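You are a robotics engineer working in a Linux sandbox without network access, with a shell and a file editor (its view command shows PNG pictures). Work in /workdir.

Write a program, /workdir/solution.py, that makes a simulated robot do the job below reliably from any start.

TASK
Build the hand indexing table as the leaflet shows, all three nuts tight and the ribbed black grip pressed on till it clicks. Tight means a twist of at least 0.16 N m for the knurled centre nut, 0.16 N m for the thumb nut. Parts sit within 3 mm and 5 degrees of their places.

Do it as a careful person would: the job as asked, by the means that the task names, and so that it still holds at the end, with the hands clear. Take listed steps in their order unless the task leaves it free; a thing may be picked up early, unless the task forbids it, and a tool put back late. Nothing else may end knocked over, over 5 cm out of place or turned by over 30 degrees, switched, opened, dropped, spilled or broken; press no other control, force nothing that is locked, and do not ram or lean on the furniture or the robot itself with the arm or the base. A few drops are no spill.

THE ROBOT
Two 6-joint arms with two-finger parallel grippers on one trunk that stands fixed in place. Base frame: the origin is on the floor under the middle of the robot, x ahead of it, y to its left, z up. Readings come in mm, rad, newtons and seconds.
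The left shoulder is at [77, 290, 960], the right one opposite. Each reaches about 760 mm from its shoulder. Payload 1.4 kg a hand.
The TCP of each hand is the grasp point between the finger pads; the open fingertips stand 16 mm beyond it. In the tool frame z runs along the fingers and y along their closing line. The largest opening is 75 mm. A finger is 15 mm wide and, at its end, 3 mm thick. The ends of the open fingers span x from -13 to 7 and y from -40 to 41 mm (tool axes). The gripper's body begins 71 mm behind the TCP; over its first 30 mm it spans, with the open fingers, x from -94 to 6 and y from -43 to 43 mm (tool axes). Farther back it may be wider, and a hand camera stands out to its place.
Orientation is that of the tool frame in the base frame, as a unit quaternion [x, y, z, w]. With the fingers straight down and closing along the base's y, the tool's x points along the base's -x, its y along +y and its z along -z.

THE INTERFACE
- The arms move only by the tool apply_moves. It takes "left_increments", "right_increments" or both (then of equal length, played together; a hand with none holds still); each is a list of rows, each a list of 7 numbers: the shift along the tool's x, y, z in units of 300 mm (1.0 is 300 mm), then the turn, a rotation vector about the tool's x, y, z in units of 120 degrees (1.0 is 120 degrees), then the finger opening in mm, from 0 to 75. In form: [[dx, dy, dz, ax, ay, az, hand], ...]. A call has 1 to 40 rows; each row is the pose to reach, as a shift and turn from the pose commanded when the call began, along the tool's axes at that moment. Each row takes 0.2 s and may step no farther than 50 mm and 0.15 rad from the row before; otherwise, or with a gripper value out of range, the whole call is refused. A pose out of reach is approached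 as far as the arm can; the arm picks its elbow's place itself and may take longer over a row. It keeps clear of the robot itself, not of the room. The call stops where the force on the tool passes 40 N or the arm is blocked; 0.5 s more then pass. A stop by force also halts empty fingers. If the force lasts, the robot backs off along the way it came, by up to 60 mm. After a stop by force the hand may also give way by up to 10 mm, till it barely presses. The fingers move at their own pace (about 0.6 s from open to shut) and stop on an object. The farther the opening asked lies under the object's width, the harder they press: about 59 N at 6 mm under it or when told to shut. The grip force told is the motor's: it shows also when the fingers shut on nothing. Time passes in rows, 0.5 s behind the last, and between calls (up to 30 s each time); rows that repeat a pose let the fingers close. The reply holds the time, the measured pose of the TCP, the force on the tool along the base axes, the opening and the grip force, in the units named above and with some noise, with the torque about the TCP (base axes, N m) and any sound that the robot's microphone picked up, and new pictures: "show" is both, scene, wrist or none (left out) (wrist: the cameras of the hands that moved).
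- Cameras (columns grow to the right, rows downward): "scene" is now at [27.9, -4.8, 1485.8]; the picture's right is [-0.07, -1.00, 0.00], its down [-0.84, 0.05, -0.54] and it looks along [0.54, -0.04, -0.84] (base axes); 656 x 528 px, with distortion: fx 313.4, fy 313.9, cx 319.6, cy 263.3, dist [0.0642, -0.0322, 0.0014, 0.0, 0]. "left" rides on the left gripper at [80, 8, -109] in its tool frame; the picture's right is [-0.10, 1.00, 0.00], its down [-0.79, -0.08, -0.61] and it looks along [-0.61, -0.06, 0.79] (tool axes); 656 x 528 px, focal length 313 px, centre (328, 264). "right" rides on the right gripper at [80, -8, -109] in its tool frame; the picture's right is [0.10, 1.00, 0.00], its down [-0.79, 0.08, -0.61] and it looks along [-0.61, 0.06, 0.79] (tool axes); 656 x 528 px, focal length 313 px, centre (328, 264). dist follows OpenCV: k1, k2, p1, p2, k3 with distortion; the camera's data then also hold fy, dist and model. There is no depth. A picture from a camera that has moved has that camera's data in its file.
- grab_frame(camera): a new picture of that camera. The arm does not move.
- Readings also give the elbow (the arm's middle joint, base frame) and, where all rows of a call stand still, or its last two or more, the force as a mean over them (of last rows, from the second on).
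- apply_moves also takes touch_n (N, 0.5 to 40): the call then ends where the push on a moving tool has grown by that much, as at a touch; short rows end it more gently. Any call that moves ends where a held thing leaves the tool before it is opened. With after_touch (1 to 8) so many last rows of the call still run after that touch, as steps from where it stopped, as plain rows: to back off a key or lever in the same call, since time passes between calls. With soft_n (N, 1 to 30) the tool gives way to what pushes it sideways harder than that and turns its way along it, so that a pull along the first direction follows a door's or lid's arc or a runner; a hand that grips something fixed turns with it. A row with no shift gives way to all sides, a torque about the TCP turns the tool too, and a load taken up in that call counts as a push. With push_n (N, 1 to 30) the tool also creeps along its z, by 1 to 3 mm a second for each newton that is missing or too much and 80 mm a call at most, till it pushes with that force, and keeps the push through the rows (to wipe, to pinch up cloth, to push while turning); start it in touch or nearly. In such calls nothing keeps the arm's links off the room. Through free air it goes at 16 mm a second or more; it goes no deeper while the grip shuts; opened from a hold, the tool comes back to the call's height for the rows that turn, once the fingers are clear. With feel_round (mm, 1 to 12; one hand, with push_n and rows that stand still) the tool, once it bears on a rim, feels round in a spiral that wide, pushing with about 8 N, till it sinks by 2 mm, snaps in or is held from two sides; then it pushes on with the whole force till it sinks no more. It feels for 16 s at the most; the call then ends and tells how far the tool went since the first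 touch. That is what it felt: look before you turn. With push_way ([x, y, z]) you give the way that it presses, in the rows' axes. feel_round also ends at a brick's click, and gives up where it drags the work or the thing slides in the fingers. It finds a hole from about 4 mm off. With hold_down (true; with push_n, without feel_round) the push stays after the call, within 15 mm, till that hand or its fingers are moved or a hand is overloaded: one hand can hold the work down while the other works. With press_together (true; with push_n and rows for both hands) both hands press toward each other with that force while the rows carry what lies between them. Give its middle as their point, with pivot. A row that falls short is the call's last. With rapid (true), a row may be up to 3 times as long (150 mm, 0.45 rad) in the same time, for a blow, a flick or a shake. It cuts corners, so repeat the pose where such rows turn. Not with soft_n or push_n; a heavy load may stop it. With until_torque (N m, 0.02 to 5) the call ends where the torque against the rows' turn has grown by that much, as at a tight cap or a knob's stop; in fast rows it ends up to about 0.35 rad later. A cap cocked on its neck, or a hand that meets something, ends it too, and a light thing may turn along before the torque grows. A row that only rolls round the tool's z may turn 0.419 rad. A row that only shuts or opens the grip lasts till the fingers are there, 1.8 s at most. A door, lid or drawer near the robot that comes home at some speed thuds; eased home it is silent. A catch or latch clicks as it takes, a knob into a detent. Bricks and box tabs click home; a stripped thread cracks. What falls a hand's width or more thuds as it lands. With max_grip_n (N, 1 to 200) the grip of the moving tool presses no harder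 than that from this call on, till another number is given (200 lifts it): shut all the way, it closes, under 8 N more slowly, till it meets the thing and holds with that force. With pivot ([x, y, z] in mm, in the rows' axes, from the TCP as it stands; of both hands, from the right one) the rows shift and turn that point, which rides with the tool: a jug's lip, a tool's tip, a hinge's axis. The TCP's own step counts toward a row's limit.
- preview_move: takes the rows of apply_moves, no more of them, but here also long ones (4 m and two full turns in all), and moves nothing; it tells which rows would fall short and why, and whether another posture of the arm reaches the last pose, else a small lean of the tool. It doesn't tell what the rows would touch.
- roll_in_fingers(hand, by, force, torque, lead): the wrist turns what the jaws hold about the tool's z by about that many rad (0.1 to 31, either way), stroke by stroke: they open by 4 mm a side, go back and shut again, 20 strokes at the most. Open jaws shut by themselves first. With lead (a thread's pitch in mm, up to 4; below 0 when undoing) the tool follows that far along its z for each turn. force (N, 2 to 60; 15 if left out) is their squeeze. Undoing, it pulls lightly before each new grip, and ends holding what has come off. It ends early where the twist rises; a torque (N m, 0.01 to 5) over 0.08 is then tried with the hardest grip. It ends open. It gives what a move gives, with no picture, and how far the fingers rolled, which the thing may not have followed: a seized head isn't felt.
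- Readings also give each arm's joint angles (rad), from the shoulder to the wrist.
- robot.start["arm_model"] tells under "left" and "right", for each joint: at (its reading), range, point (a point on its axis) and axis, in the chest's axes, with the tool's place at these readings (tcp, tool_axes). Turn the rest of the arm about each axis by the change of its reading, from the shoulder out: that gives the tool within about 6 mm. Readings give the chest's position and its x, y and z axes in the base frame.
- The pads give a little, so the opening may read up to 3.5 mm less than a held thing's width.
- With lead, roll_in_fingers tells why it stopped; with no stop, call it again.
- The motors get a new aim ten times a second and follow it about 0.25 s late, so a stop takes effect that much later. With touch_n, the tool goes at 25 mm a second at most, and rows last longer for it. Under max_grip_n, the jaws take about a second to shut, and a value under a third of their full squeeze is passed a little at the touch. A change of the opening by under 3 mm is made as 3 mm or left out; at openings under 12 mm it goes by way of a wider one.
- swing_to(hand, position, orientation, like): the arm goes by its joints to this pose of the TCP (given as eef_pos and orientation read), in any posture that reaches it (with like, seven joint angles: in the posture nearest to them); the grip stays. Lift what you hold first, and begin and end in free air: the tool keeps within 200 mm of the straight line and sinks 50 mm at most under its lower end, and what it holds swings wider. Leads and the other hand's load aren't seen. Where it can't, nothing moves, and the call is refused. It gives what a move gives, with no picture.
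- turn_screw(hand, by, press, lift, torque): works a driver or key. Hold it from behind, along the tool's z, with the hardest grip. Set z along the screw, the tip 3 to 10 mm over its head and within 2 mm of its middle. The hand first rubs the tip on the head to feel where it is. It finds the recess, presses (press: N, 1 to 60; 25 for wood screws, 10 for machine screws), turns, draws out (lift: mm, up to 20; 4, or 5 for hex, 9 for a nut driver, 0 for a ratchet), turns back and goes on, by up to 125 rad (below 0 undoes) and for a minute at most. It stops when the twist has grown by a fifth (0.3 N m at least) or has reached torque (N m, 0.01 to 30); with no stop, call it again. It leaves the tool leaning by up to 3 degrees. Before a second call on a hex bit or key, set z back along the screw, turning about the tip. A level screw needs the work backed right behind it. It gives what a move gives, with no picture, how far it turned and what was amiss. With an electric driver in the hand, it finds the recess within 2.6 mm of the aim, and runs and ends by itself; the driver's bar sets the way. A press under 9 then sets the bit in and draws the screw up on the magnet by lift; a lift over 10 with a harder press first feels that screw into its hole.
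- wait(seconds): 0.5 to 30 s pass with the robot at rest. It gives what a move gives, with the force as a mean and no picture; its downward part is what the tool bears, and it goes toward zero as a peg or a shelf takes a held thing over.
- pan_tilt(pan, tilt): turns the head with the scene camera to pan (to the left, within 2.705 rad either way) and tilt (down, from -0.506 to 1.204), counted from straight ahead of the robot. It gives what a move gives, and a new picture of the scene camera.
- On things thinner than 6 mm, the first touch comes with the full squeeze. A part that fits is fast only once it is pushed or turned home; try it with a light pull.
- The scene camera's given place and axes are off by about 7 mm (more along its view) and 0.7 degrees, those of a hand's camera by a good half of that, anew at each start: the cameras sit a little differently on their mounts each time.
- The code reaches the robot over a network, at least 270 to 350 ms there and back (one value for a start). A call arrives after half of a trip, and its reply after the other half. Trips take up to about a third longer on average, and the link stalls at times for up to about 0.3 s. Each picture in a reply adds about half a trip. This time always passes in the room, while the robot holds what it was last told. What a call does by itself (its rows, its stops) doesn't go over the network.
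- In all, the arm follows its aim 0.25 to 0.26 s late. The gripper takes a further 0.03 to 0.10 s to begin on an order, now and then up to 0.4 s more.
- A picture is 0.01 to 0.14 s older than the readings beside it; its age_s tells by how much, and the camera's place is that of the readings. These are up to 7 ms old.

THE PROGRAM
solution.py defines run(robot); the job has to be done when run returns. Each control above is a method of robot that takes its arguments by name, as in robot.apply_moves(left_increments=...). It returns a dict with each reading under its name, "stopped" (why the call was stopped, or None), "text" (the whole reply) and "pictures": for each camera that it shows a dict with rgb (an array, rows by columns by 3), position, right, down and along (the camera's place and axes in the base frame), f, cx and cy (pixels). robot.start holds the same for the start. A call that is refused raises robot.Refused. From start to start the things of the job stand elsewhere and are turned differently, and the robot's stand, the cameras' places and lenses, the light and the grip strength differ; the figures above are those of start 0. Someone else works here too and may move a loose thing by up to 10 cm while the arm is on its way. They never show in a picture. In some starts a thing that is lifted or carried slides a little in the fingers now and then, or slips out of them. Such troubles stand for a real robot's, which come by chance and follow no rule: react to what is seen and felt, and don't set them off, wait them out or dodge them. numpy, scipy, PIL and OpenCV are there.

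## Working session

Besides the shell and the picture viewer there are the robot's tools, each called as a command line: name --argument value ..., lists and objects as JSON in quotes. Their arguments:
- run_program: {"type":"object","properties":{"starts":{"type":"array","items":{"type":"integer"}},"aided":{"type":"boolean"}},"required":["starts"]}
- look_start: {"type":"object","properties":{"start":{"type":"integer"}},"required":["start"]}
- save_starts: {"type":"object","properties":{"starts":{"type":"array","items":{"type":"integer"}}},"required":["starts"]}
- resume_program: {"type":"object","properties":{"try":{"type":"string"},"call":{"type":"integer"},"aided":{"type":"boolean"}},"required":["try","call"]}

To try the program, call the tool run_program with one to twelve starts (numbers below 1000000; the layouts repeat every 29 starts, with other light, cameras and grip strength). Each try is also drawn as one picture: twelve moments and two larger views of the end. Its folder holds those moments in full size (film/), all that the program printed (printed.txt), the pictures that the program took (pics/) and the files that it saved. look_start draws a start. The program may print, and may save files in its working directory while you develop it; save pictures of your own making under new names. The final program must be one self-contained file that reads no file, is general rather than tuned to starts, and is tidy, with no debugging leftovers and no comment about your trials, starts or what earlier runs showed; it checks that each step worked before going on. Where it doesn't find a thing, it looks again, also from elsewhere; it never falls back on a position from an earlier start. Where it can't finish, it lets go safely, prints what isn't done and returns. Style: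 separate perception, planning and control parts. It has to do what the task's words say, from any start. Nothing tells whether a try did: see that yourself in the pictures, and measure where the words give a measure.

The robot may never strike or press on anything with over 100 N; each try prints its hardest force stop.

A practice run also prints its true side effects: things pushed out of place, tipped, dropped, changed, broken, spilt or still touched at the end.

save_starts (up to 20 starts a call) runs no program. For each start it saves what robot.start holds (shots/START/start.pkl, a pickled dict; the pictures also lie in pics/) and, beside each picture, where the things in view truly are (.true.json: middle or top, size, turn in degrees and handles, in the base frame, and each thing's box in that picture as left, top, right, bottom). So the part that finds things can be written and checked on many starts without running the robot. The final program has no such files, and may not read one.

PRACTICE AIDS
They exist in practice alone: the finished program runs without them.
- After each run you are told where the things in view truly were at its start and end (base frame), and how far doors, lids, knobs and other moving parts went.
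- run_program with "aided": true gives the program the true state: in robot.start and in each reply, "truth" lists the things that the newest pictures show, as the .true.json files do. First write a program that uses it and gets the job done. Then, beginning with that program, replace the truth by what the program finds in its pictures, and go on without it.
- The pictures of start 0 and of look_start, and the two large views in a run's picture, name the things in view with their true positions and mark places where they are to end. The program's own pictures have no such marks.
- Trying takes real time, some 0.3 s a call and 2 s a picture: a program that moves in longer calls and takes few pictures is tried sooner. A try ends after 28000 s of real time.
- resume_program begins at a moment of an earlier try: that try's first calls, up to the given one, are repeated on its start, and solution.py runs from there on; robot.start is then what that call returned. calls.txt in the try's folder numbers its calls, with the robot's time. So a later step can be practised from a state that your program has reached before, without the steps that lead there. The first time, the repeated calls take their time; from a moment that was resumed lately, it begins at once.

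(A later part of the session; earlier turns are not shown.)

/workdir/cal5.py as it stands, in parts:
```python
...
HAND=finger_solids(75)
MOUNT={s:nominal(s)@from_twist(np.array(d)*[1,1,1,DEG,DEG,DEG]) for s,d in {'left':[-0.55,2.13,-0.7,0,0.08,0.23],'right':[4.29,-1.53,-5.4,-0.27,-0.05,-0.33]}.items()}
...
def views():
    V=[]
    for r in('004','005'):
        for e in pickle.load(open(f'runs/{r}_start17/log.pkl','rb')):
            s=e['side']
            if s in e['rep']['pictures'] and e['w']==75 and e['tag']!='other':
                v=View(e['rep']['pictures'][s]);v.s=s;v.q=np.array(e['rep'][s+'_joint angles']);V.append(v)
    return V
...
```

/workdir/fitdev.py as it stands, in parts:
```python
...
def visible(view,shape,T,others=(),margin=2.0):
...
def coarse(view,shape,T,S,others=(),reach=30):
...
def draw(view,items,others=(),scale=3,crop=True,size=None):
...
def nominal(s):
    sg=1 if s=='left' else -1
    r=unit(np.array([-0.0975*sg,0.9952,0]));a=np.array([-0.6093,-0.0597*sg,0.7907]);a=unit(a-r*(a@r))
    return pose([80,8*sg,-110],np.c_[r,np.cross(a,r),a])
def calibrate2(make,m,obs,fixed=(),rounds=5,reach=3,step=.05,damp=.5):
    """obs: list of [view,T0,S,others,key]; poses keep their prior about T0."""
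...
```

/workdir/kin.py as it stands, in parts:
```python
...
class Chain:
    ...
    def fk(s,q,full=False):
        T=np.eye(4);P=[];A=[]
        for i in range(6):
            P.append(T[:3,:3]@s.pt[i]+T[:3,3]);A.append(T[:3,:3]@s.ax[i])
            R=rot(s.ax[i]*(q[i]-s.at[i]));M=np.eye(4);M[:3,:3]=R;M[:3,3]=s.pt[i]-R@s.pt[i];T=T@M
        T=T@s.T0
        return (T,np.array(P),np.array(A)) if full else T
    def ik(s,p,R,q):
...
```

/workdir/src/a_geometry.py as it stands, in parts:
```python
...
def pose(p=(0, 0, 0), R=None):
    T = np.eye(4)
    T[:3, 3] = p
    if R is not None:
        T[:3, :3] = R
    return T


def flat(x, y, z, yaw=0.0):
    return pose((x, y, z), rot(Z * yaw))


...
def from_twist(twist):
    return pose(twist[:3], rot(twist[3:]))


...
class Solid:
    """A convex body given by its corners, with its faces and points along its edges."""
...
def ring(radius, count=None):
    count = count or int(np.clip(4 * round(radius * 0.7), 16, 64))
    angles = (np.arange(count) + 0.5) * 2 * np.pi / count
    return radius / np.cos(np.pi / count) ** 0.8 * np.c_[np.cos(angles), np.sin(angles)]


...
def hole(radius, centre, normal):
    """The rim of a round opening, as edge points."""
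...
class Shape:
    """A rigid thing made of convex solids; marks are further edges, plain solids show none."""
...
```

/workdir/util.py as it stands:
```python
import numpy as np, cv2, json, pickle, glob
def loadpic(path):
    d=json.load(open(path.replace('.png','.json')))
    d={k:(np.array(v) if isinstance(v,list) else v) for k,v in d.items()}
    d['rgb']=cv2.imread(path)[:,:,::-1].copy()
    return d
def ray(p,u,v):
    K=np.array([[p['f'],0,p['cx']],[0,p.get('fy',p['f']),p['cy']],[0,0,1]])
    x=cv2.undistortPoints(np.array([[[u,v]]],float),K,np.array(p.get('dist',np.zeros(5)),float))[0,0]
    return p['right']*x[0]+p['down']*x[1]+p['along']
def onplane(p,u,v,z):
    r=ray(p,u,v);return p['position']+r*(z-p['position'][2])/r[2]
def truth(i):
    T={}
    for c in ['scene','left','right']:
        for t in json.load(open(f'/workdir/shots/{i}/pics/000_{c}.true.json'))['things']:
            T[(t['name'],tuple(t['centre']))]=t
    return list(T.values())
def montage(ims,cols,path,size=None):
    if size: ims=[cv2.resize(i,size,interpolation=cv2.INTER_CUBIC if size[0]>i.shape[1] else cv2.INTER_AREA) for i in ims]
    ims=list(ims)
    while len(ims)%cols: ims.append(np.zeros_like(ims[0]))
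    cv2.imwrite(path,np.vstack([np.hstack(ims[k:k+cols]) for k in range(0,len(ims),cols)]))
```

View /workdir/start0/pics/000_scene.png

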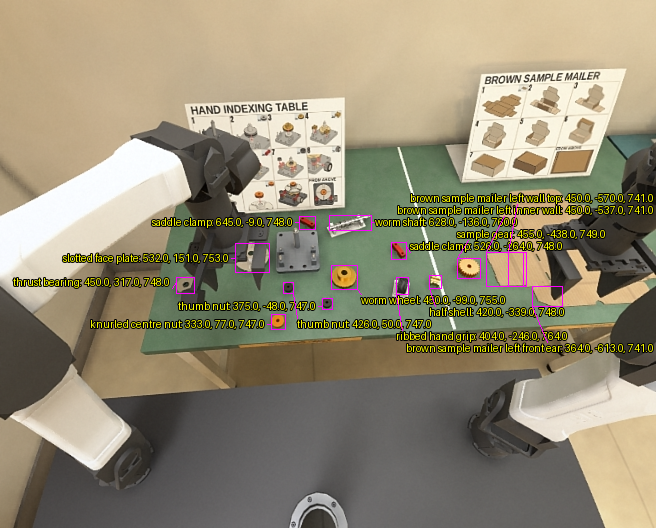

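View /workdir/pics/l.png

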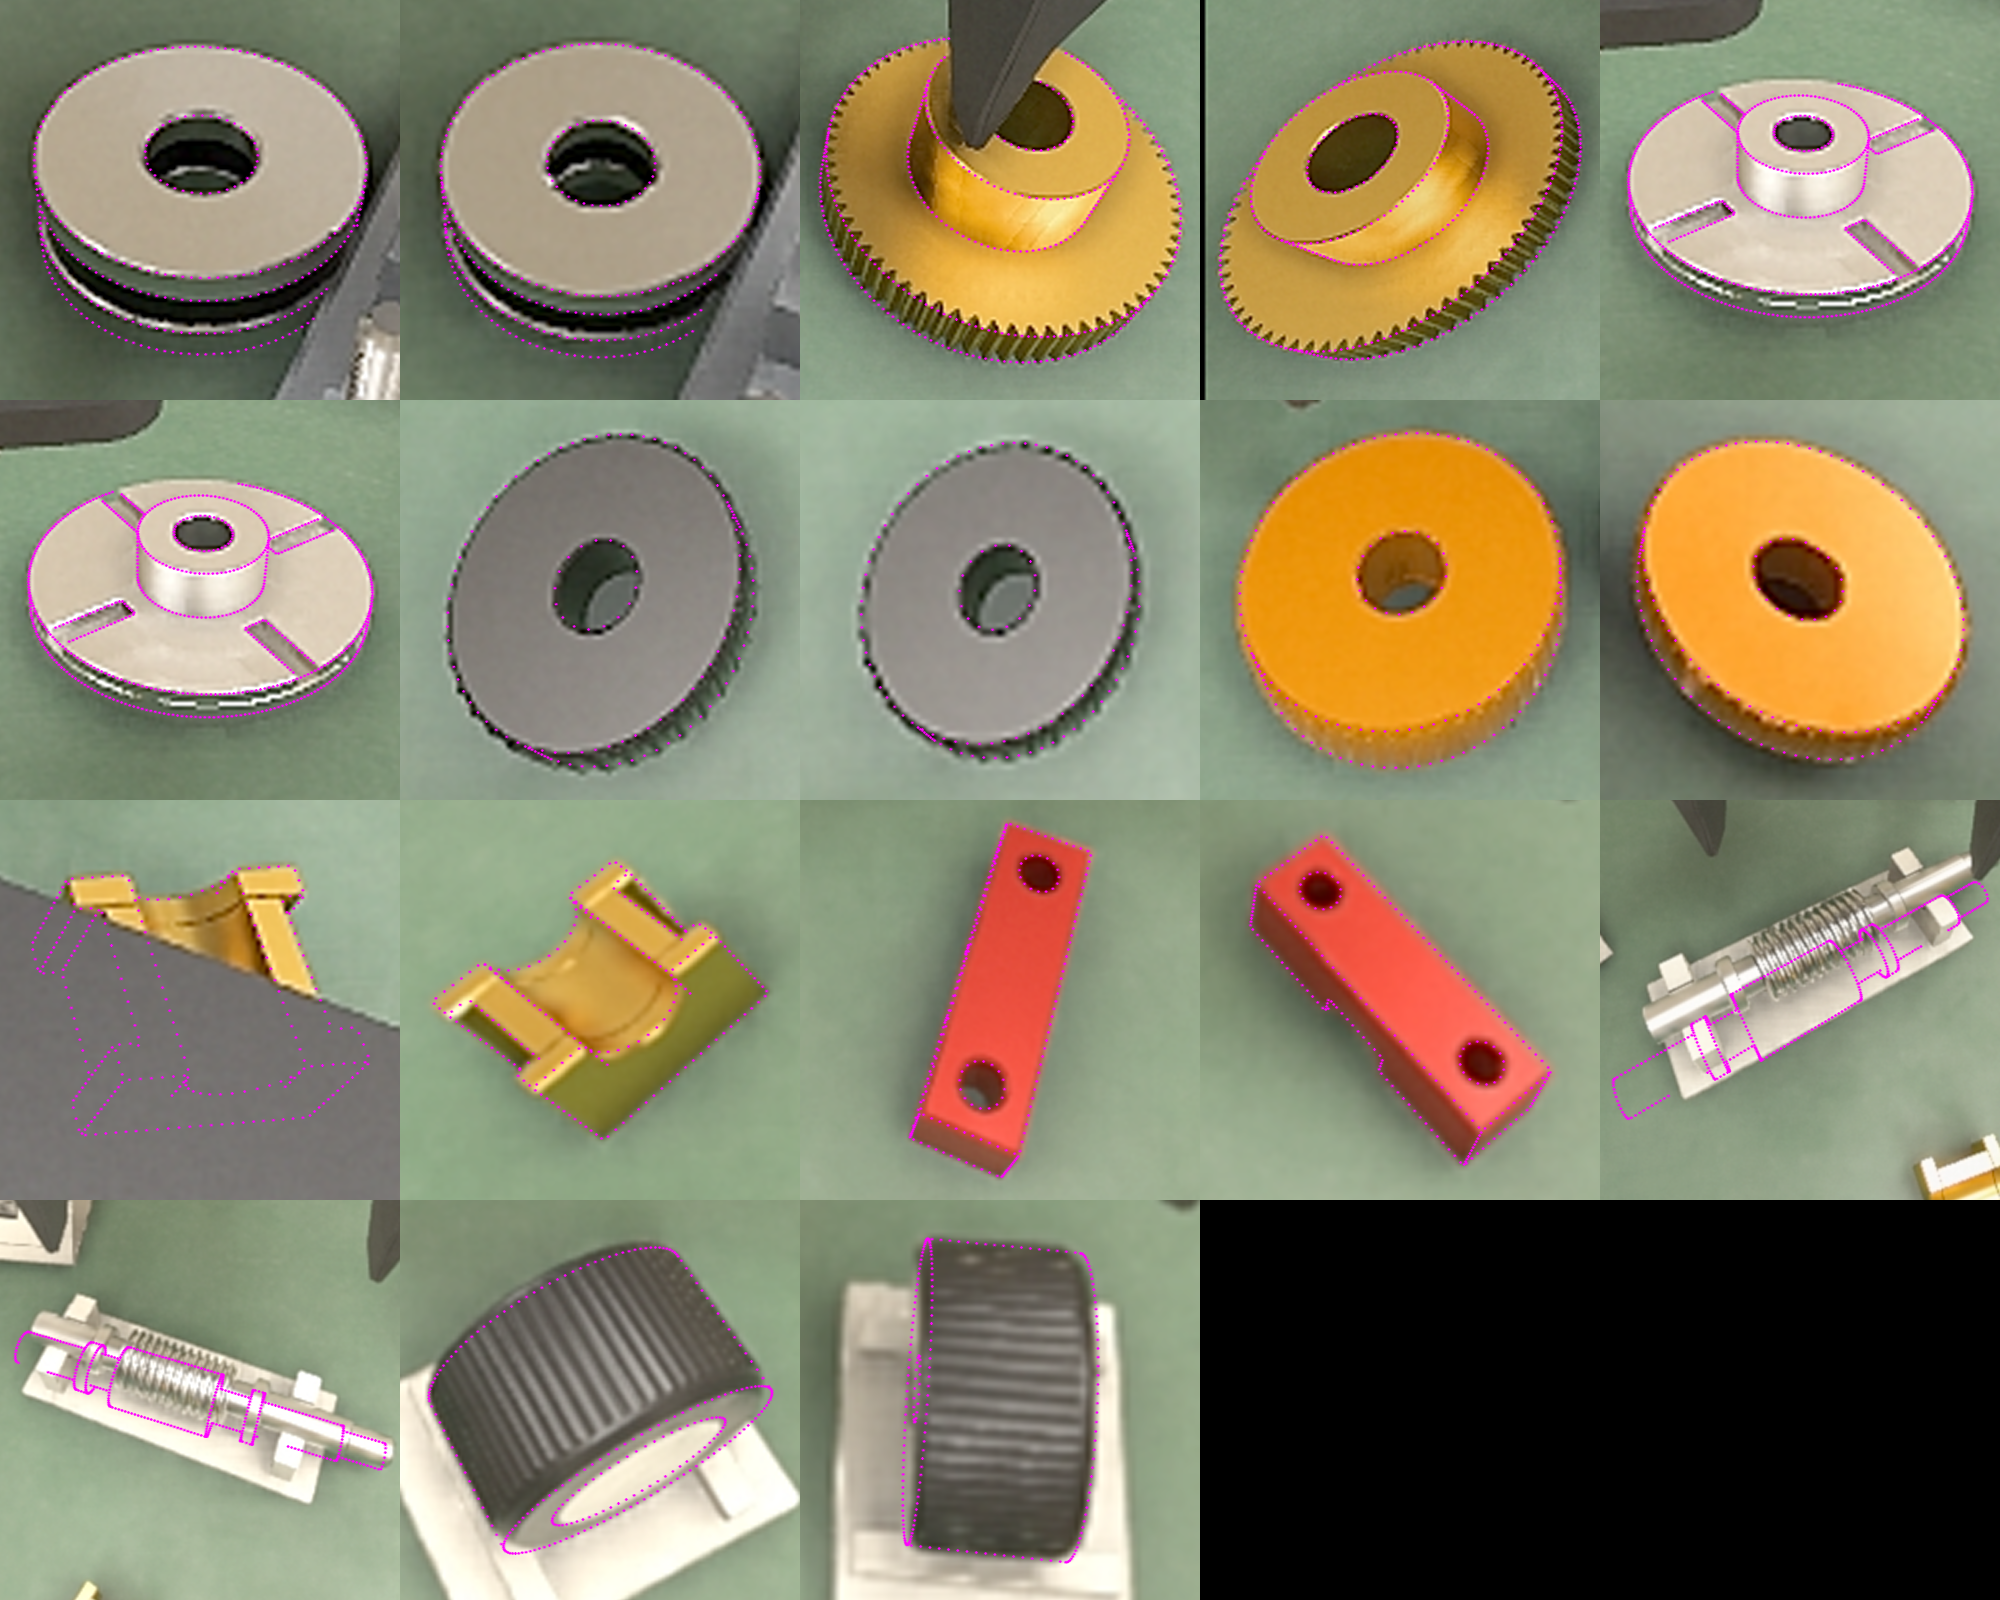

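```bash
cd /workdir; export OMP_NUM_THREADS=1 OPENBLAS_NUM_THREADS=1; cat > fr.py <<'E'
import pickle,numpy as np
from kin import *
np.set_printoptions(suppress=True,precision=2,linewidth=170)
d=pickle.load(open('shots/17/start.pkl','rb'));c=Chain(d['arm_model']['left'])
print(d['arm_model']['left']);print([k for k in d])
L=pickle.load(open('runs/005_start17/log.pkl','rb'))
q0=None;cur=None
for e in L:
    if e['side']!='left': continue
    r=e['rep'];q=c.ik(np.array(r['left_eef_pos']),Rot.from_quat(r['left_orientation']).as_matrix(),e['q'])[0]
    if e['tag']=='fine0': q0=e['q']
    if e['tag'].startswith('step'):
        j=int(e['tag'][4])
        if cur!=j: print('\nj',j,end=' ');cur=j
        print('%.1f:%.2f'%(np.degrees(e['q']-q0)[j],np.degrees(q-q0)[j]),end='  ')
last=None
print()
for e in L:
    r=e['rep'];s=e['side'];c=Chain(d['arm_model'][s]);q=c.ik(np.array(r[s+'_eef_pos']),Rot.from_quat(r[s+'_orientation']).as_matrix(),e['q'])[0]
    if e['tag']=='base' and s=='left': print(np.sign(e['q']-last).astype(int),np.degrees(e['q']-q),r[s+'_wrist_force'])
    last=e['q']
print(L[5]['rep']['text'])
E
python3 fr.py; ls pics
```

```text
{'at': [0.49829, 0.21642, 0.0, 1.40482, 1.53414, 1.57551, 0.4948], 'range': [[-2.58309, 3.01942], [-1.53589, 2.05949], [0.0, 0.0], [0.03491, 3.05433], [-1.53589, 1.53589], [0.03491, 3.10669], [-2.05949, 2.05949]], 'point': [[60.0, 300.0, -40.9], [77.6, 290.4, 0.0], [77.6, 290.4, 0.0], [127.4, 263.3, 257.8], [344.9, 144.9, 305.4], [378.8, 126.5, 230.9], [343.7, 145.8, 196.1]], 'axis': [[0.0, 0.0, -1.0], [0.478, 0.8784, 0.0], [0.0, 0.0, 0.0], [0.478, 0.8784, 0.0], [0.478, 0.8784, 0.0], [0.8783, -0.4779, -0.0137], [0.0098, -0.0107, 0.9999]], 'slides': [False, False, False, False, False, False, False], 'tcp': [298.4, 147.4, 65.6], 'tool_axes':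 [[-0.9999, 0.0035, 0.0098], [0.0036, 0.9999, 0.0107], [-0.0098, 0.0107, -0.9999]]}
['stopped', 'text', 'time', 'left_eef_pos', 'left_orientation', 'left_wrist_force', 'left_wrist_torque', 'left_gripper_width', 'left_grasp_force', 'left_joint angles', 'left_elbow', 'right_eef_pos', 'right_orientation', 'right_wrist_force', 'right_wrist_torque', 'right_gripper_width', 'right_grasp_force', 'right_joint angles', 'right_elbow', 'chest position', 'chest axes', 'head pan, tilt', 'pictures', 'arm_model']

j 0 0.3:0.35  0.6:0.48  0.9:0.62  1.2:0.89  0.9:0.88  0.6:0.73  0.3:0.59  0.0:0.36  -0.3:-0.11  -0.6:-0.56  -0.9:-0.75  
j 1 0.3:-0.07  0.6:0.30  0.9:0.73  1.2:0.70  0.9:0.66  0.6:0.69  0.3:0.59  0.0:0.49  -0.3:-0.41  -0.6:-0.41  -0.9:-0.70  
j 2 0.3:0.35  0.6:0.69  0.9:0.90  1.2:1.26  0.9:1.22  0.6:0.93  0.3:0.38  0.0:0.01  -0.3:-0.01  -0.6:-0.66  -0.9:-0.82  
j 3 0.3:0.26  0.6:0.66  0.9:0.64  1.2:1.16  0.9:1.12  0.6:0.76  0.3:0.76  0.0:0.60  -0.3:-0.28  -0.6:-0.39  -0.9:-0.32  
j 4 0.3:0.04  0.6:0.30  0.9:0.51  1.2:0.92  0.9:0.77  0.6:0.78  0.3:0.25  0.0:0.27  -0.3:-0.22  -0.6:-0.13  -0.9:-0.50  
j 5 0.3:0.25  0.6:0.50  0.9:0.79  1.2:1.02  0.9:0.85  0.6:0.83  0.3:0.68  0.0:0.13  -0.3:-0.05  -0.6:-0.05  -0.9:-0.50  
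[ 1  1 -1 -1 -1 -1] [ 0.19  0.51 -0.62  0.01 -0.37 -0.43] [0.4, 0.6, 0.0]
[-1  1 -1  1  1  1] [-0.16  0.24 -0.27  0.27 -0.07  0.19] [-1.0, -0.3, -0.7]
[ 1  1 -1  1  1 -1] [ 0.19  0.64 -0.96  0.81  0.39 -0.28] [-0.3, 0.2, 0.3]
[ 1 -1  1 -1  1 -1] [ 0.28 -0.44  0.55 -0.5   0.58 -0.16] [0.5, -1.4, -0.4]
[-1  1 -1  1 -1  1] [-0.09  0.41 -0.31  0.2  -0.38  0.11] [1.9, -1.4, 0.4]
[ 1 -1  1 -1  1 -1] [ 0.23 -0.36  0.01 -0.14  0.23 -0.24] [0.4, -0.7, -0.2]
[ 1 -1  1 -1  1 -1] [ 0.13 -0.32  0.4  -0.61  0.13 -0.17] [1.0, -0.2, 1.0]
[-1  1 -1  1 -1  1] [-0.17  0.54 -0.7   0.4  -0.36  0.16] [-1.0, -0.2, -0.1]
[ 1  1 -1  1 -1  1] [ 0.05  0.34 -0.23  0.06  0.1   0.19] [0.5, -0.1, -0.2]
[ 1 -1  1 -1  1 -1] [ 0.24 -0.5   0.22 -0.18  0.44 -0.07] [0.0, -1.0, -0.1]
[-1  1 -1  1 -1  1] [-0.08  0.81 -1.08  0.55 -0.25  0.07] [-0.6, 1.0, -0.6]
[ 1 -1  1 -1 -1 -1] [ 0.16 -0.13 -0.45  0.2  -0.26 -0.38] [1.2, 0.2, 0.4]
[-1 -1  1 -1  1  1] [-0.19 -0.43  0.29 -0.22 -0.01  0.38] [0.3, -0.2, 0.0]
[ 1  1 -1  1  1 -1] [ 0.22  0.3  -0.15 -0.11  0.01 -0.26] [-0.9, 1.2, -0.2]
[-1 -1  1 -1 -1  1] [-0.07 -0.23 -0.09  0.01 -0.18  0.26] [1.1, -0.2, 0.3]
[-1  1 -1  1  1  1] [-0.05  0.32 -0.18  0.04  0.08  0.21] [-1.5, 1.2, -0.2]
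[ 1 -1  1 -1  1 -1] [ 0.09 -0.49  0.41 -0.53  0.19 -0.32] [0.3, -1.1, 0.1]
[-1  1 -1  1 -1 -1] [ 0.04  0.35 -0.39  0.14 -0.06 -0.46] [-0.8, 1.2, -0.5]
[-1  1 -1  1 -1  1] [-0.11  0.3  -0.13  0.   -0.15  0.29] [0.3, 0.8, 0.5]
[ 1 -1 -1  1  1 -1] [ 0.05 -0.   -0.39  0.19  0.02 -0.13] [-1.8, 1.2, -0.9]
[-1 -1  1 -1 -1  1] [-0.1  -0.34  0.04 -0.09 -0.13  0.05] [1.3, -0.2, 1.2]
[ 1  1  1  1  1 -1] [ 0.03  0.3   0.07  0.12  0.   -0.29] [0.0, 0.0, 0.6]
time: 25.9
left_eef_pos: [391.4, 26.8, 872.6]
left_orientation: [0.731, 0.636, 0.131, 0.211]
left_wrist_force: [0.5, -1.4, -0.4]
left_mean force: [1.08, -1.09, -0.17]
left_wrist_torque: [0.03, -0.04, -0.01]
left_gripper_width: 75.1
left_grasp_force: 0.0
left_joint angles: [0.869, 0.417, 0.0, 1.855, 0.435, 1.834, -0.899]
left_elbow: [141.9, 203.0, 1201.0]
right_eef_pos: [279.2, -449.9, 979.8]
right_orientation: [-0.001, 1.0, -0.003, -0.002]
right_wrist_force: [-0.1, 0.7, 1.3]
right_mean force: [0.49, -0.22, -0.04]
right_wrist_torque: [0.01, 0.02, -0.01]
right_gripper_width: 75.1
right_grasp_force: 0.1
right_joint angles: [-0.513, 0.117, 0.0, 1.703, 1.321, 1.578, -0.515]
right_elbow: [103.8, -325.0, 1221.9]
left joints allow a turn about the tool's z of: [1.047, -3.142]
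chest position: [0.0, 0.1, 960.1]
chest axes: [[1.0, 0.0, 0.0], [0.0, 1.0, 0.0], [0.0, 0.0, 1.0]]
head pan, tilt: [0.087, 1.105]
l.png
l2.png
m0.png
m12.png
m18.png
m24.png
m6.png
```

```bash
cd /workdir; export OMP_NUM_THREADS=1 OPENBLAS_NUM_THREADS=1; cat > t1.py <<'E'
from util import *
import collections
C=collections.Counter()
for i in range(29):
    T=truth(i)
    for t in T: C[t['name']]+=1
    l=[t for t in T if t['name']=='hand table leaflet'][0]
    print(i,l['centre'],l['yaw'],[ (t['name'][:12],t['centre'][:2]) for t in T if 'sample gear' in t['name']])
print(C)
E
python3 t1.py; ls runs/003_start17/pics runs/004_start17/pics | head -80
```

```text
runs/003_start17/pics:
000_left.json
000_left.png
000_right.json
000_right.png
000_scene.json
000_scene.png
002_left.json
002_left.png
004_left.json
004_left.png
005_left.json
005_left.png
006_left.json
006_left.png
008_left.json
008_left.png
009_left.json
009_left.png
010_left.json
010_left.png
012_left.json
012_left.png
013_left.json
013_left.png
014_left.json
014_left.png
016_left.json
016_left.png
016_scene.json
016_scene.png

runs/004_start17/pics:
000_left.json
000_left.png
000_right.json
000_right.png
000_scene.json
000_scene.png
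004_left.json
004_left.png
005_left.json
005_left.png
006_left.json
006_left.png
008_left.json
008_left.png
009_left.json
009_left.png
011_left.json
011_left.png
013_left.json
013_left.png
014_left.json
014_left.png
015_left.json
015_left.png
017_left.json
017_left.png
018_left.json
018_left.png
019_left.json
019_left.png
021_left.json
021_left.png
022_left.json
022_left.png
023_left.json
023_left.png
025_left.json
025_left.png
026_left.json
026_left.png
027_left.json
027_left.png
029_left.json
029_left.png
030_left.json
030_left.png
031_left.jsonTraceback (most recent call last):
  File "/workdir/t1.py", line 7, in <module>
    l=[t for t in T if t['name']=='hand table leaflet'][0]
      ~~~~~~~~~~~~~~~~~~~~~~~~~~~~~~~~~~~~~~~~~~~~~~~~~^^^
IndexError: list index out of range
```

View /workdir/pics/l2.png

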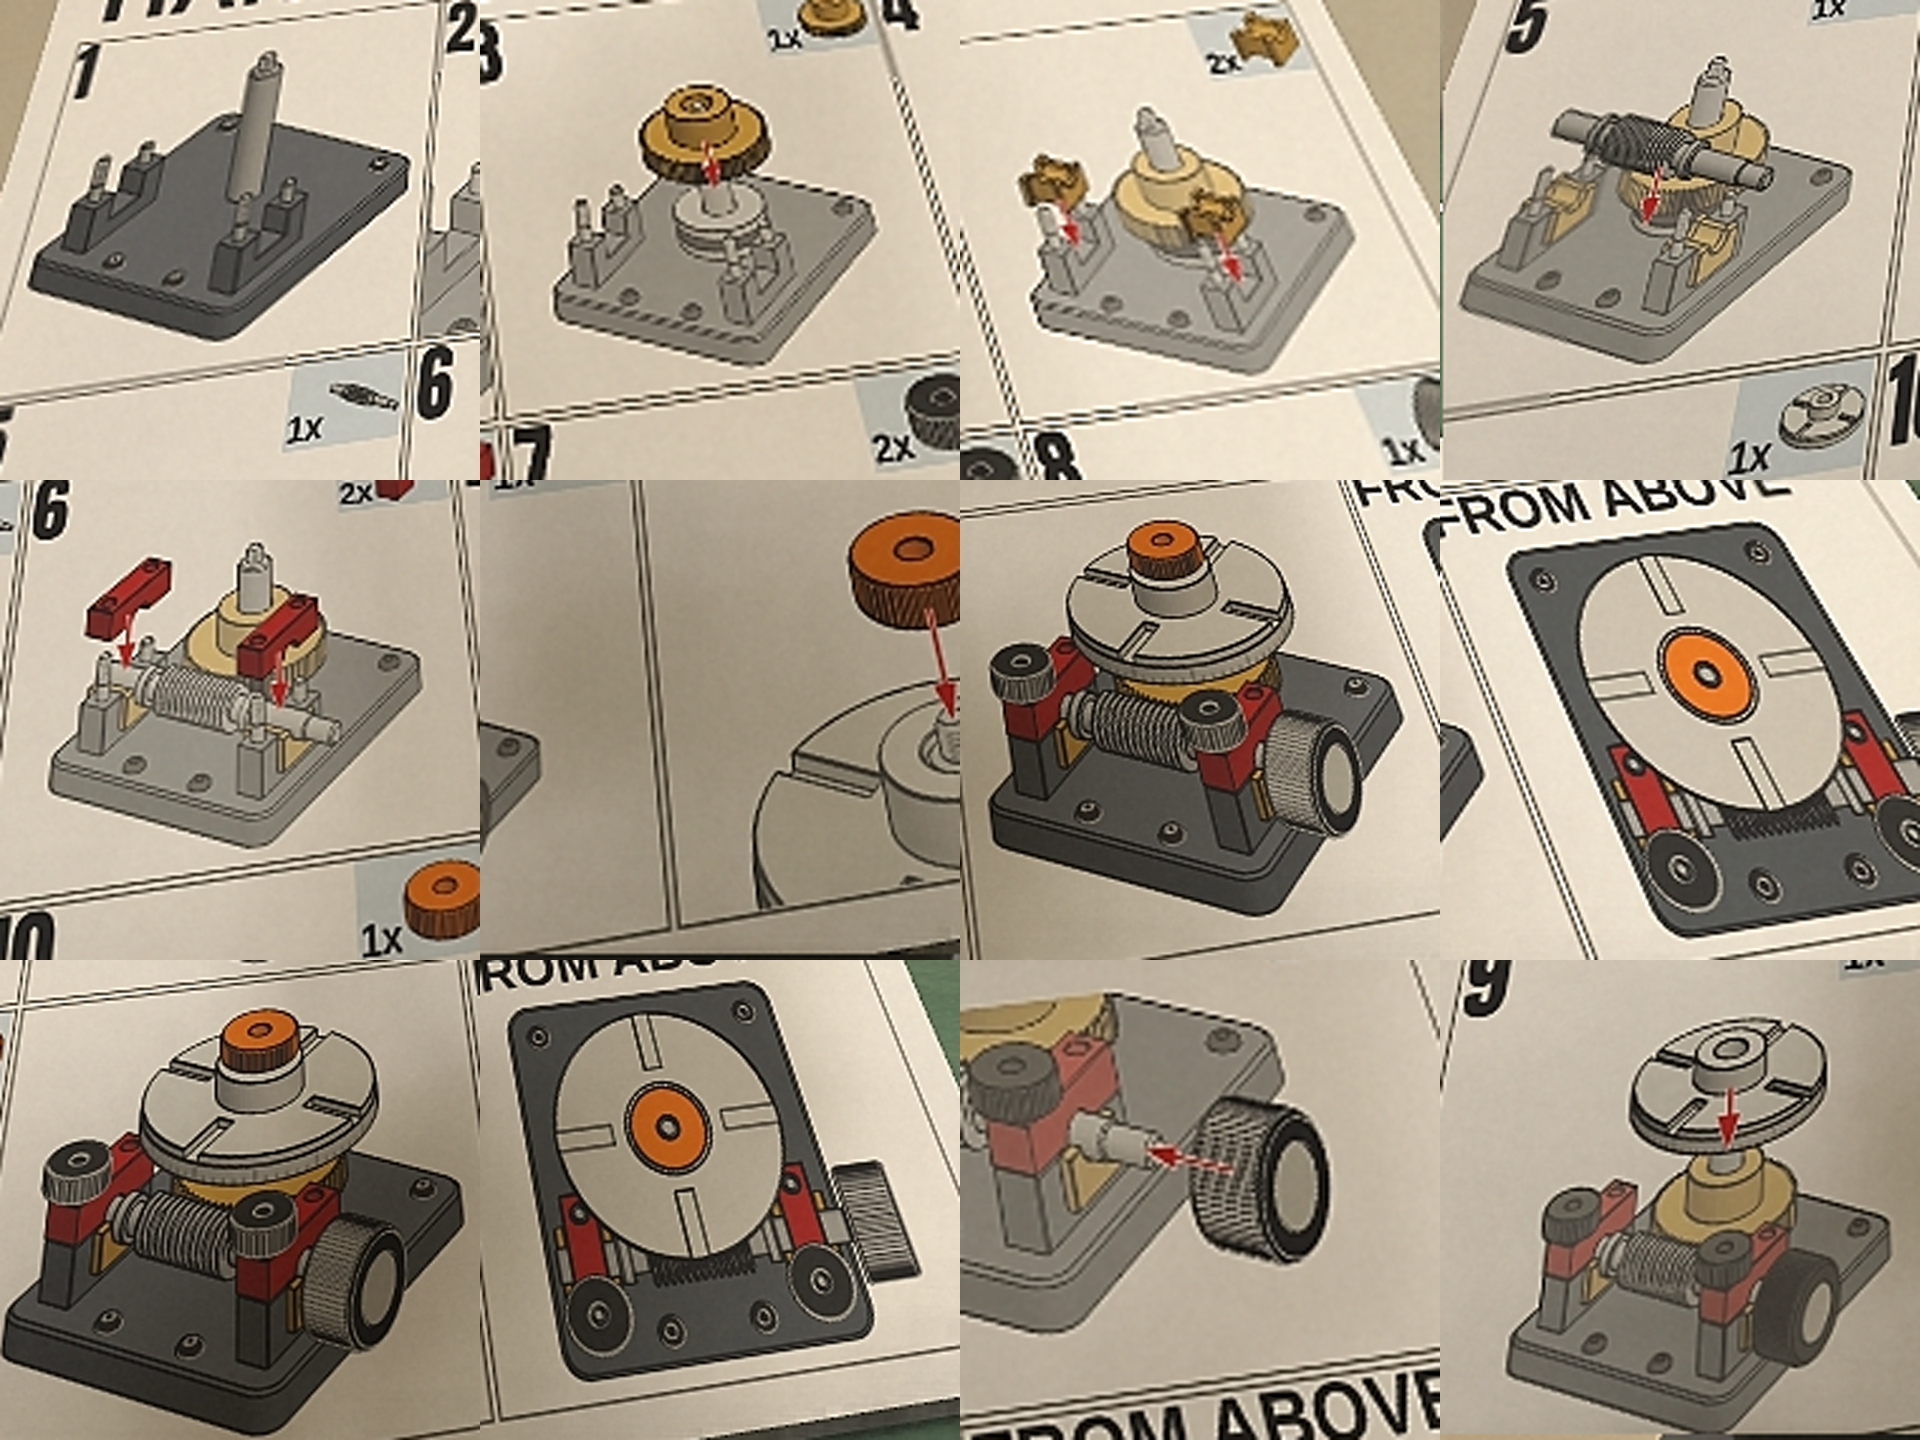

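```bash
cd /workdir; export OMP_NUM_THREADS=1 OPENBLAS_NUM_THREADS=1; cat > cal6.py <<'E'
from cal5 import *
from kin import Chain
d=pickle.load(open('shots/17/start.pkl','rb'));V=views()
off={'left':([.74,.18,.18,-3.12,-.93,-3.81],[-.39,.97,-.19,.12,-1.08,-.19]),'right':([-1.07,-.02,.07,-.12,-.74,2.18],[.39,-.97,-.34,-.18,-.74,-.27])}
for v in V:
    c=Chain(d['arm_model'][v.s]);Tt=v.T@inv(nominal(v.s));q=c.ik(Tt[:3,3],Tt[:3,:3],v.q[c.ix])[0]+(np.array(off[v.s][0])+[0,.4,0,.2,0,0])*DEG
    v.W=pose(c.pt[0])@from_twist(np.array(off[v.s][1])*[1,1,1,DEG,DEG,DEG])@pose(-c.pt[0])@c.fk(q)@MOUNT[v.s]
def wc(a,b,c,r,re,t0,t1,rt,c0,c1,c2,c3,rc,W,L,t,p0,p1,x0,x1,h,z,yc):
    S=[rod(r,(b,a),'light',(0,z),1),rod(re,(c,b),'light',(0,z),1),rod(rt,(t0,t1),'light',(0,z),1),rod(rc,(c0,c1),'light',(0,z),1),rod(rc,(c2,c3),'light',(0,z),1)]
    return Shape(S+[box((-W,W),(yc-L,yc+L),(0,t),'light')]+[box((s*x0,s*x1),(yc+u*p0,yc+u*p1),(t,h),'light') for s in(1,-1) for u in(1,-1)])
mw=dict(a=66,b=-52,c=-66,r=6,re=4.5,t0=-8,t1=28,rt=10,c0=-22,c1=-19,c2=39,c3=42,rc=8.5,W=20,L=56,t=3,p0=39,p1=49,x0=6.5,x1=15,h=22,z=20,yc=10)
def gs(R,L,r,cap,W,Ly,t,x0,x1,l,h,z):
    return Shape([rod(R,(-L,L),'dark',(0,z),1),box((-W,W),(-Ly,Ly),(0,t),'light')]+[box((s*x0,s*x1),(-l,l),(t,h),'light') for s in(1,-1)],[hole(r,np.array([0,L,z]),Y),hole(cap,np.array([0,-L,z]),-Y)])
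mg=dict(R=20,L=11,r=5,cap=14,W=26,Ly=20,t=3,x0=14,x1=19,l=14,h=8,z=24)
def near(sh,P,n=14):
    obs=[]
    for v in V:
        T=inv(v.W)@P;oth=[(HAND,inv(MOUNT[v.s])),(BASE,inv(v.W)@flat(461.7,16.3,740,-.02))]
        if T[2,3]>30 and np.linalg.norm(T[:3,3])<400 and np.all(np.abs(T[:2,3]/T[2,3])<[.9,.72]) and len(visible(v,sh,T,oth))>.7*len(visible(v,sh,T)): obs.append([v,T,np.diag([3,3,1.5,.01,.01,.03]),oth,0])
    return sorted(obs,key=lambda o:np.linalg.norm(o[1][:3,3]))[:n]
if __name__=='__main__':
    ims=[]
    for mk,m,P in ((wc,mw,flat(505,-152,740,-16.5*DEG)),(gs,mg,flat(540.5,-263.5,740,-3*DEG))):
        sh=mk(**m);obs=near(sh,P);print(len(obs),[int(np.linalg.norm(o[1][:3,3])) for o in obs])
        for o in obs[:6]:
            f=fit(o[0],sh,o[1],o[2],o[3],(5,3,2.5),start=coarse(o[0],sh,o[1],o[2],o[3],20))
            ims.append(draw(o[0],[(sh,f.T)],o[3],size=600))
    montage(ims,3,'pics/l.png')
E
python3 cal6.py
```

```text
14 [197, 202, 205, 208, 212, 216, 250, 250, 254, 257, 258, 274, 289, 295]
13 [195, 210, 213, 236, 243, 255, 257, 257, 257, 283, 283, 306, 307]
```

View /workdir/pics/l.png

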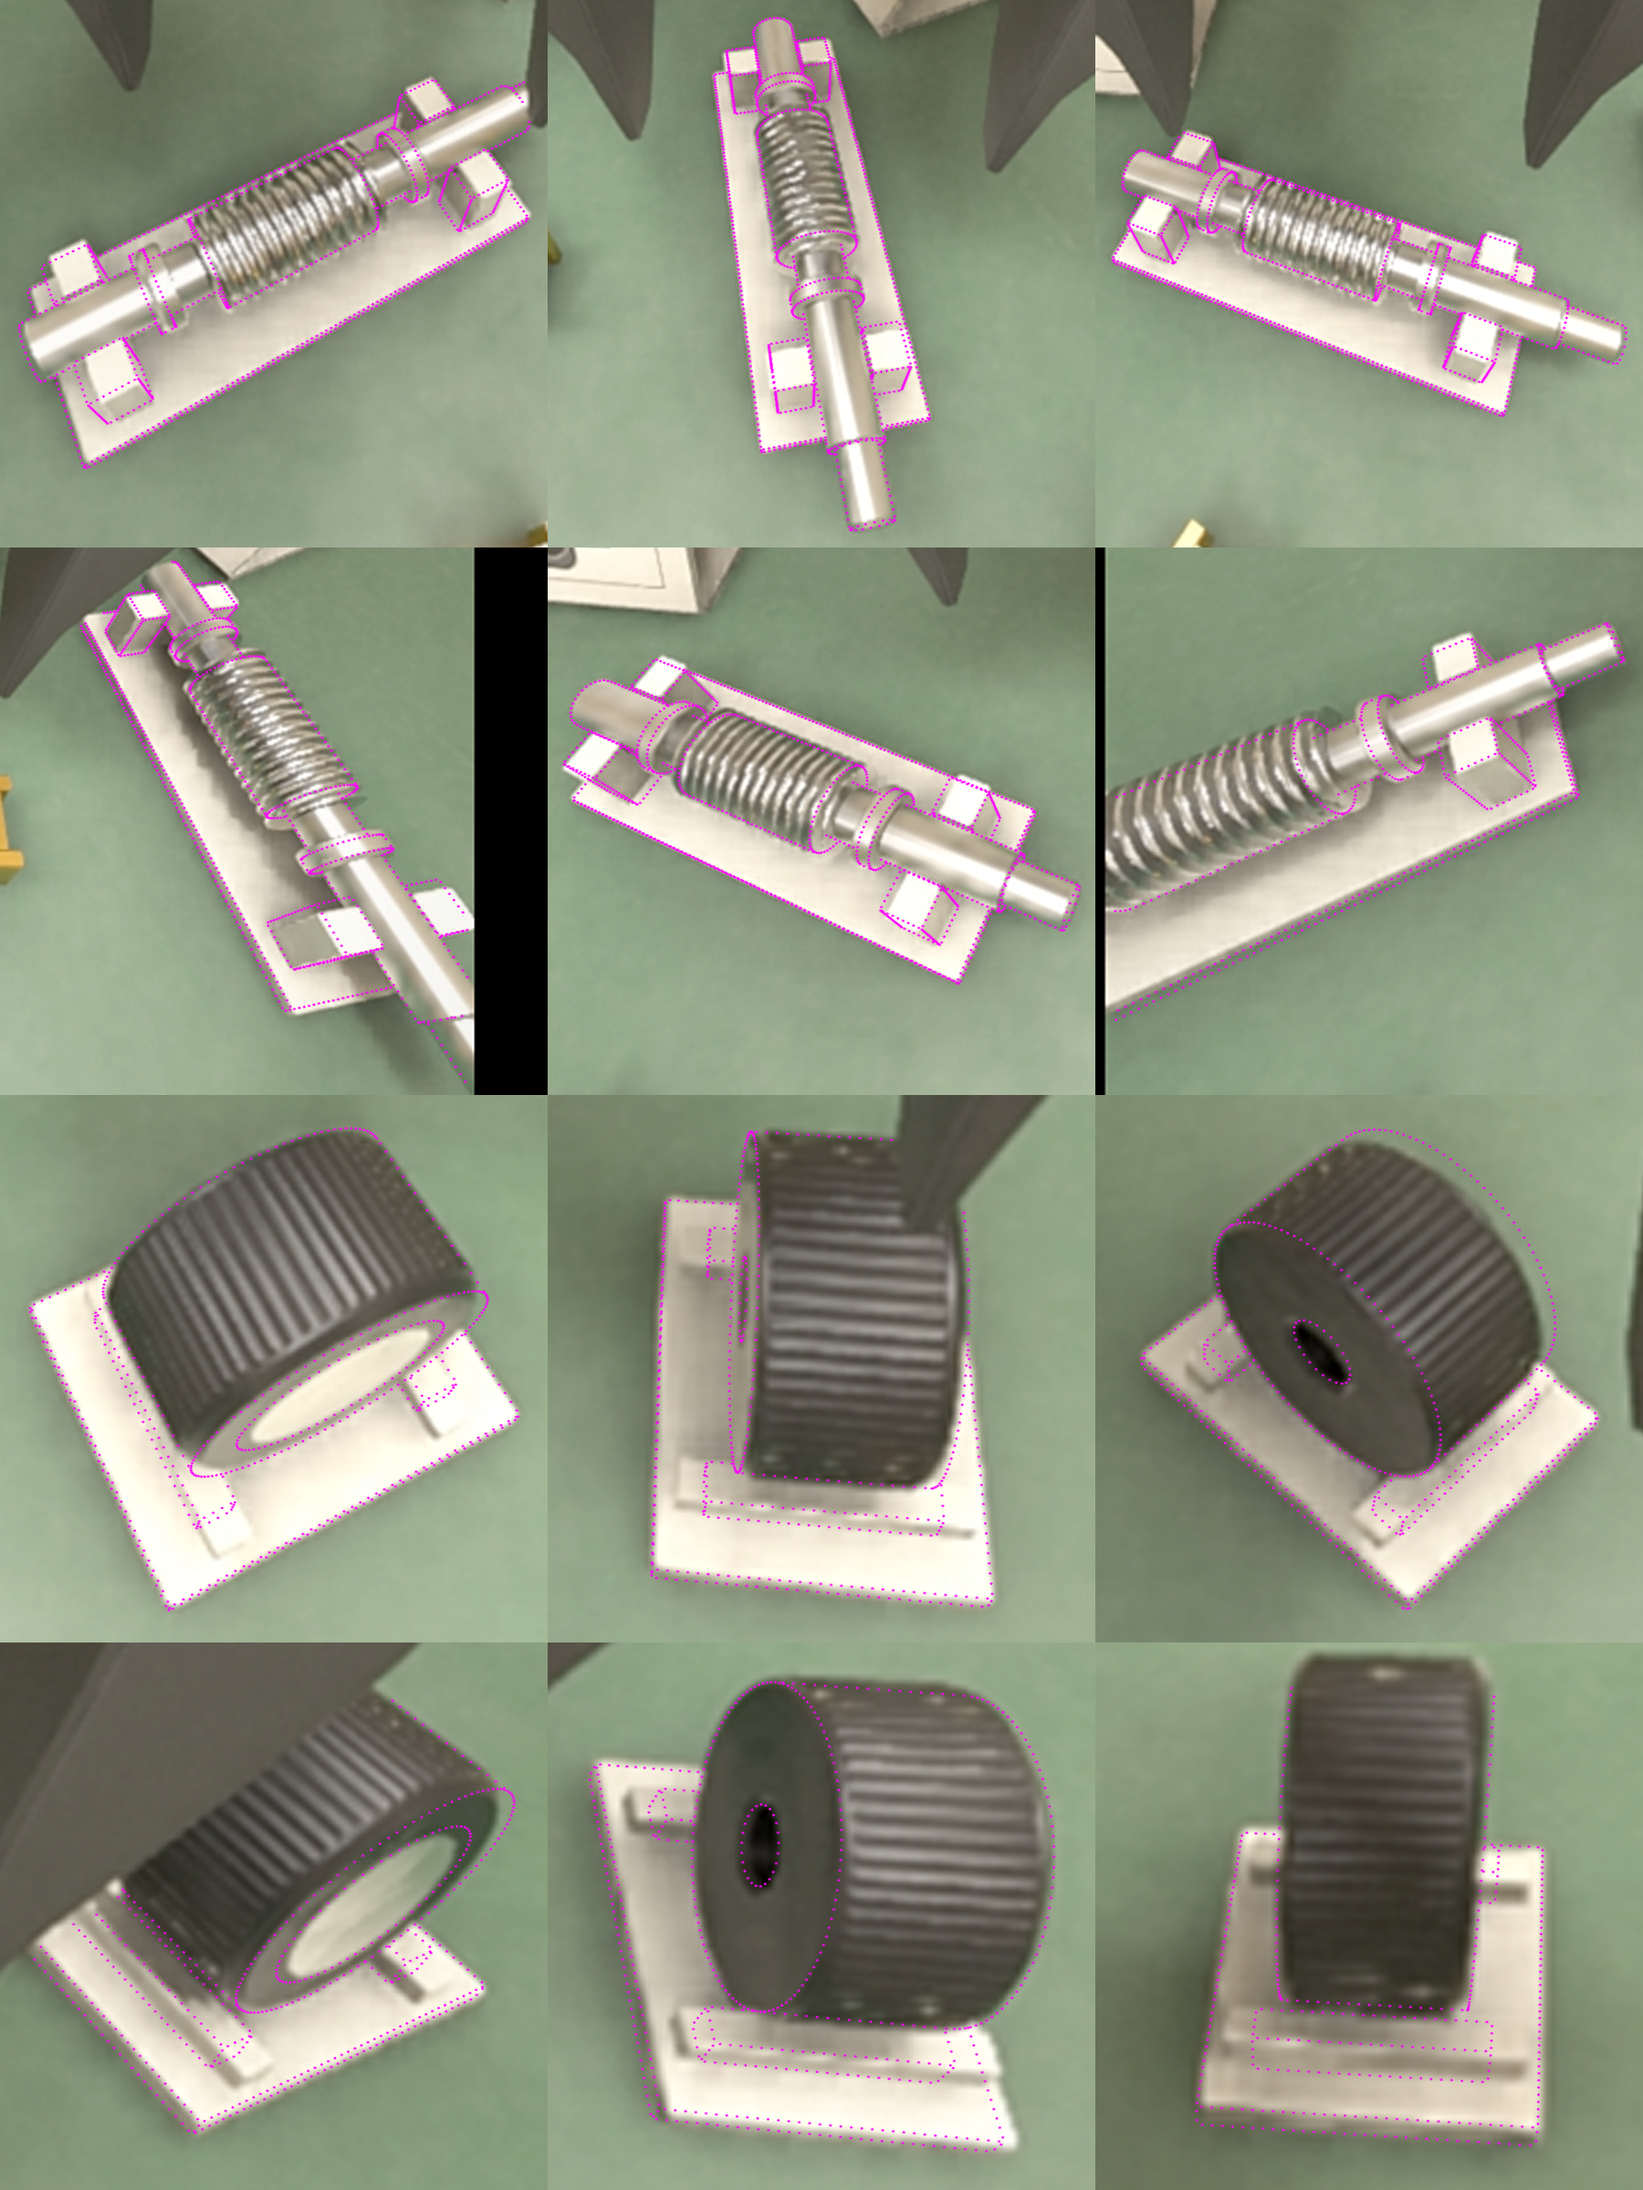

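```bash
cd /workdir; export OMP_NUM_THREADS=1 OPENBLAS_NUM_THREADS=1; cat > cal7.py <<'E'
from cal6 import *
def lathe(prof,col,z): return Solid(np.vstack([np.insert(ring(r,40)+(0,z),1,y,axis=1) for r,y in prof]),col)
def gs(R,L,L2,ch,r,cap,W,Ly,t,x0,x1,l,h,z,yc):
    return Shape([lathe([(R,L),(R,-L2+ch),(R-ch,-L2)],'dark',z),box((-W,W),(yc-Ly,yc+Ly),(0,t),'light')]+[box((s*x0,s*x1),(yc-l,yc+l),(t,h),'light') for s in(1,-1)],[hole(r,np.array([0,L,z]),Y),hole(cap,np.array([0,-L2,z]),-Y)])
mg=dict(R=20,L=11,L2=11,ch=2.5,r=4.5,cap=13,W=26,Ly=20,t=3,x0=12,x1=17,l=18,h=8,z=24,yc=0)
mw.update(p0=40,p1=48)
ims=[]
for mk,m,P,fx in ((wc,mw,flat(505,-152,740,-16.5*DEG),('yc','L','W')),(gs,mg,flat(540.5,-263.5,740,-3*DEG),('L','W','Ly'))):
    sh=mk(**m);obs=near(sh,P)
    out=calibrate2(lambda k,**m:mk(**m),m,obs,fx,6,2.5,damp=2)
    ims+=[draw(obs[i][0],[(mk(**m),out[i].T)],obs[i][3],size=500) for i in (0,2,4)]
montage(ims,3,'pics/l.png')
print({k:round(float(v),2) for k,v in mb.items()})
print({k:round(float(v),2) for k,v in pickle.load(open('hand.pkl','rb')).items()})
E
python3 cal7.py; cat cal1.py | head -12
```

```text
support 0.556 {'a': 65.79, 'b': -50.55, 'c': -65.07, 'r': 5.92, 're': 4.62, 't0': -7.9, 't1': 27.77, 'rt': 10.7, 'c0': -21.53, 'c1': -17.03, 'c2': 37.19, 'c3': 41.68, 'rc': 8.77, 'W': 20.0, 'L': 56.0, 't': 0.29, 'p0': 39.89, 'p1': 47.86, 'x0': 6.53, 'x1': 15.9, 'h': 18.9, 'z': 16.49, 'yc': 10.0}
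support 0.595 {'R': 19.99, 'L': 11.0, 'L2': 10.22, 'ch': 1.63, 'r': 4.37, 'cap': 12.29, 'W': 26.0, 'Ly': 20.0, 't': 0.5, 'x0': 13.65, 'x1': 18.69, 'l': 17.76, 'h': 5.01, 'z': 21.12, 'yc': -0.19}
{'x0': -80.07, 'x1': 56.02, 'hy': 60.05, 'r': 10.16, 'h': 13.68, 'fx': 43.07, 'fy': 46.99, 'nx': -68.98, 'ny': 18.0, 'sr': 4.74, 'sh': 15.99, 'R': 7.87, 'top': 84.2, 'tr': 3.93, 'tip': 92.72, 'px': -43.59, 'py': 44.0, 'pw': 6.87, 'pl': 23.91, 'gap': 10.41, 'floor': 23.05, 'post': 36.28, 'pin': 45.46, 'pinr': 2.82, 'stud': 57.82, 'studr': 2.88, 'half': 17.0, 'ch': 1.46}
{'hx': 1.75, 'hy': 20.01, 'hz': -79.72, 'hr': 1.09, 'cx': 6.46, 'cz': -63.37, 'atx': 5.42, 'aty': 2.95, 'atz': 15.0, 'akx': 5.84, 'aky': 7.38, 'akz': -11.27, 'alx': 5.28, 'aly': 23.64, 'alz': -48.92, 'aox': 3.01, 'aoy': 25.38, 'aoz': -66.29, 'aex': -12.0, 'aey': 28.65, 'aez': -63.1, 'afx': 4.89, 'afy': -0.63, 'afz': 15.0, 'aix': 9.38, 'aiy': 2.65, 'aiz': -50.0, 'apx': -5.99, 'apy': -0.12, 'apz': 15.0, 'aqx': -23.1, 'aqy': 0.2, 'aqz': -5.0, 'arx': -39.87, 'ary': 1.64, 'arz': -22.0, 'btx': 5.08, 'bty': 3.3, 'btz': 15.0, 'bkx': 5.33, 'bky': 7.69, 'bkz': -10.67, 'blx': 5.65, 'bly': 25.0, 'blz': -52.88, 'box': 5.89, 'boy': 25.13, 'boz': -61.16, 'bex': -18.0, 'bey': 24.99, 'bez': -61.35, 'bfx': 4.36, 'bfy': -0.07, 'bfz': 15.0, 'bix': 8.84, 'biy': 2.3, 'biz': -50.0, 'bpx': -7.45, 'bpy': 0.19, 'bpz': 15.0, 'bqx': -24.63, 'bqy': 0.49, 'bqz': -5.0, 'brx': -40.79, 'bry': 1.87, 'brz': -22.0}
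from fitdev import *;from util import montage
import pickle,time
np.set_printoptions(suppress=True,precision=2,linewidth=150)
def rounded(x0,x1,hy,r,z0,z1):
    c=[(x+np.cos(a)*r,y+np.sin(a)*r,z) for (x,y,a0) in ((x1-r,hy-r,0),(x0+r,hy-r,90),(x0+r,r-hy,180),(x1-r,r-hy,270)) for a in np.radians(a0+np.arange(0,91,15)) for z in (z0,z1)]
    return c
def base(x0,x1,hy,r,h,fx,fy,nx,ny,sr,sh,R,top,tr,tip,px,py,pw,pl,gap,floor,post,pin,pinr,stud,studr,half):
    S=[Solid(rounded(x0,x1,hy,r,0,h),'grey'),rod(R,(h,top),'steel'),rod(tr,(top,tip),'steel')]
    for s in (1,-1):
        S+=[rod(sr,(h,sh),'black',(fx,s*fy)),rod(sr,(h,sh),'black',(nx,s*ny))]
        ys=(s*py-pw,s*py+pw)
        S+=[box((px-pl,px-gap),ys,(h,post),'grey'),box((px+gap,px+pl),ys,(h,post),'grey'),box((px-gap,px+gap),ys,(h,floor),'grey')]
```

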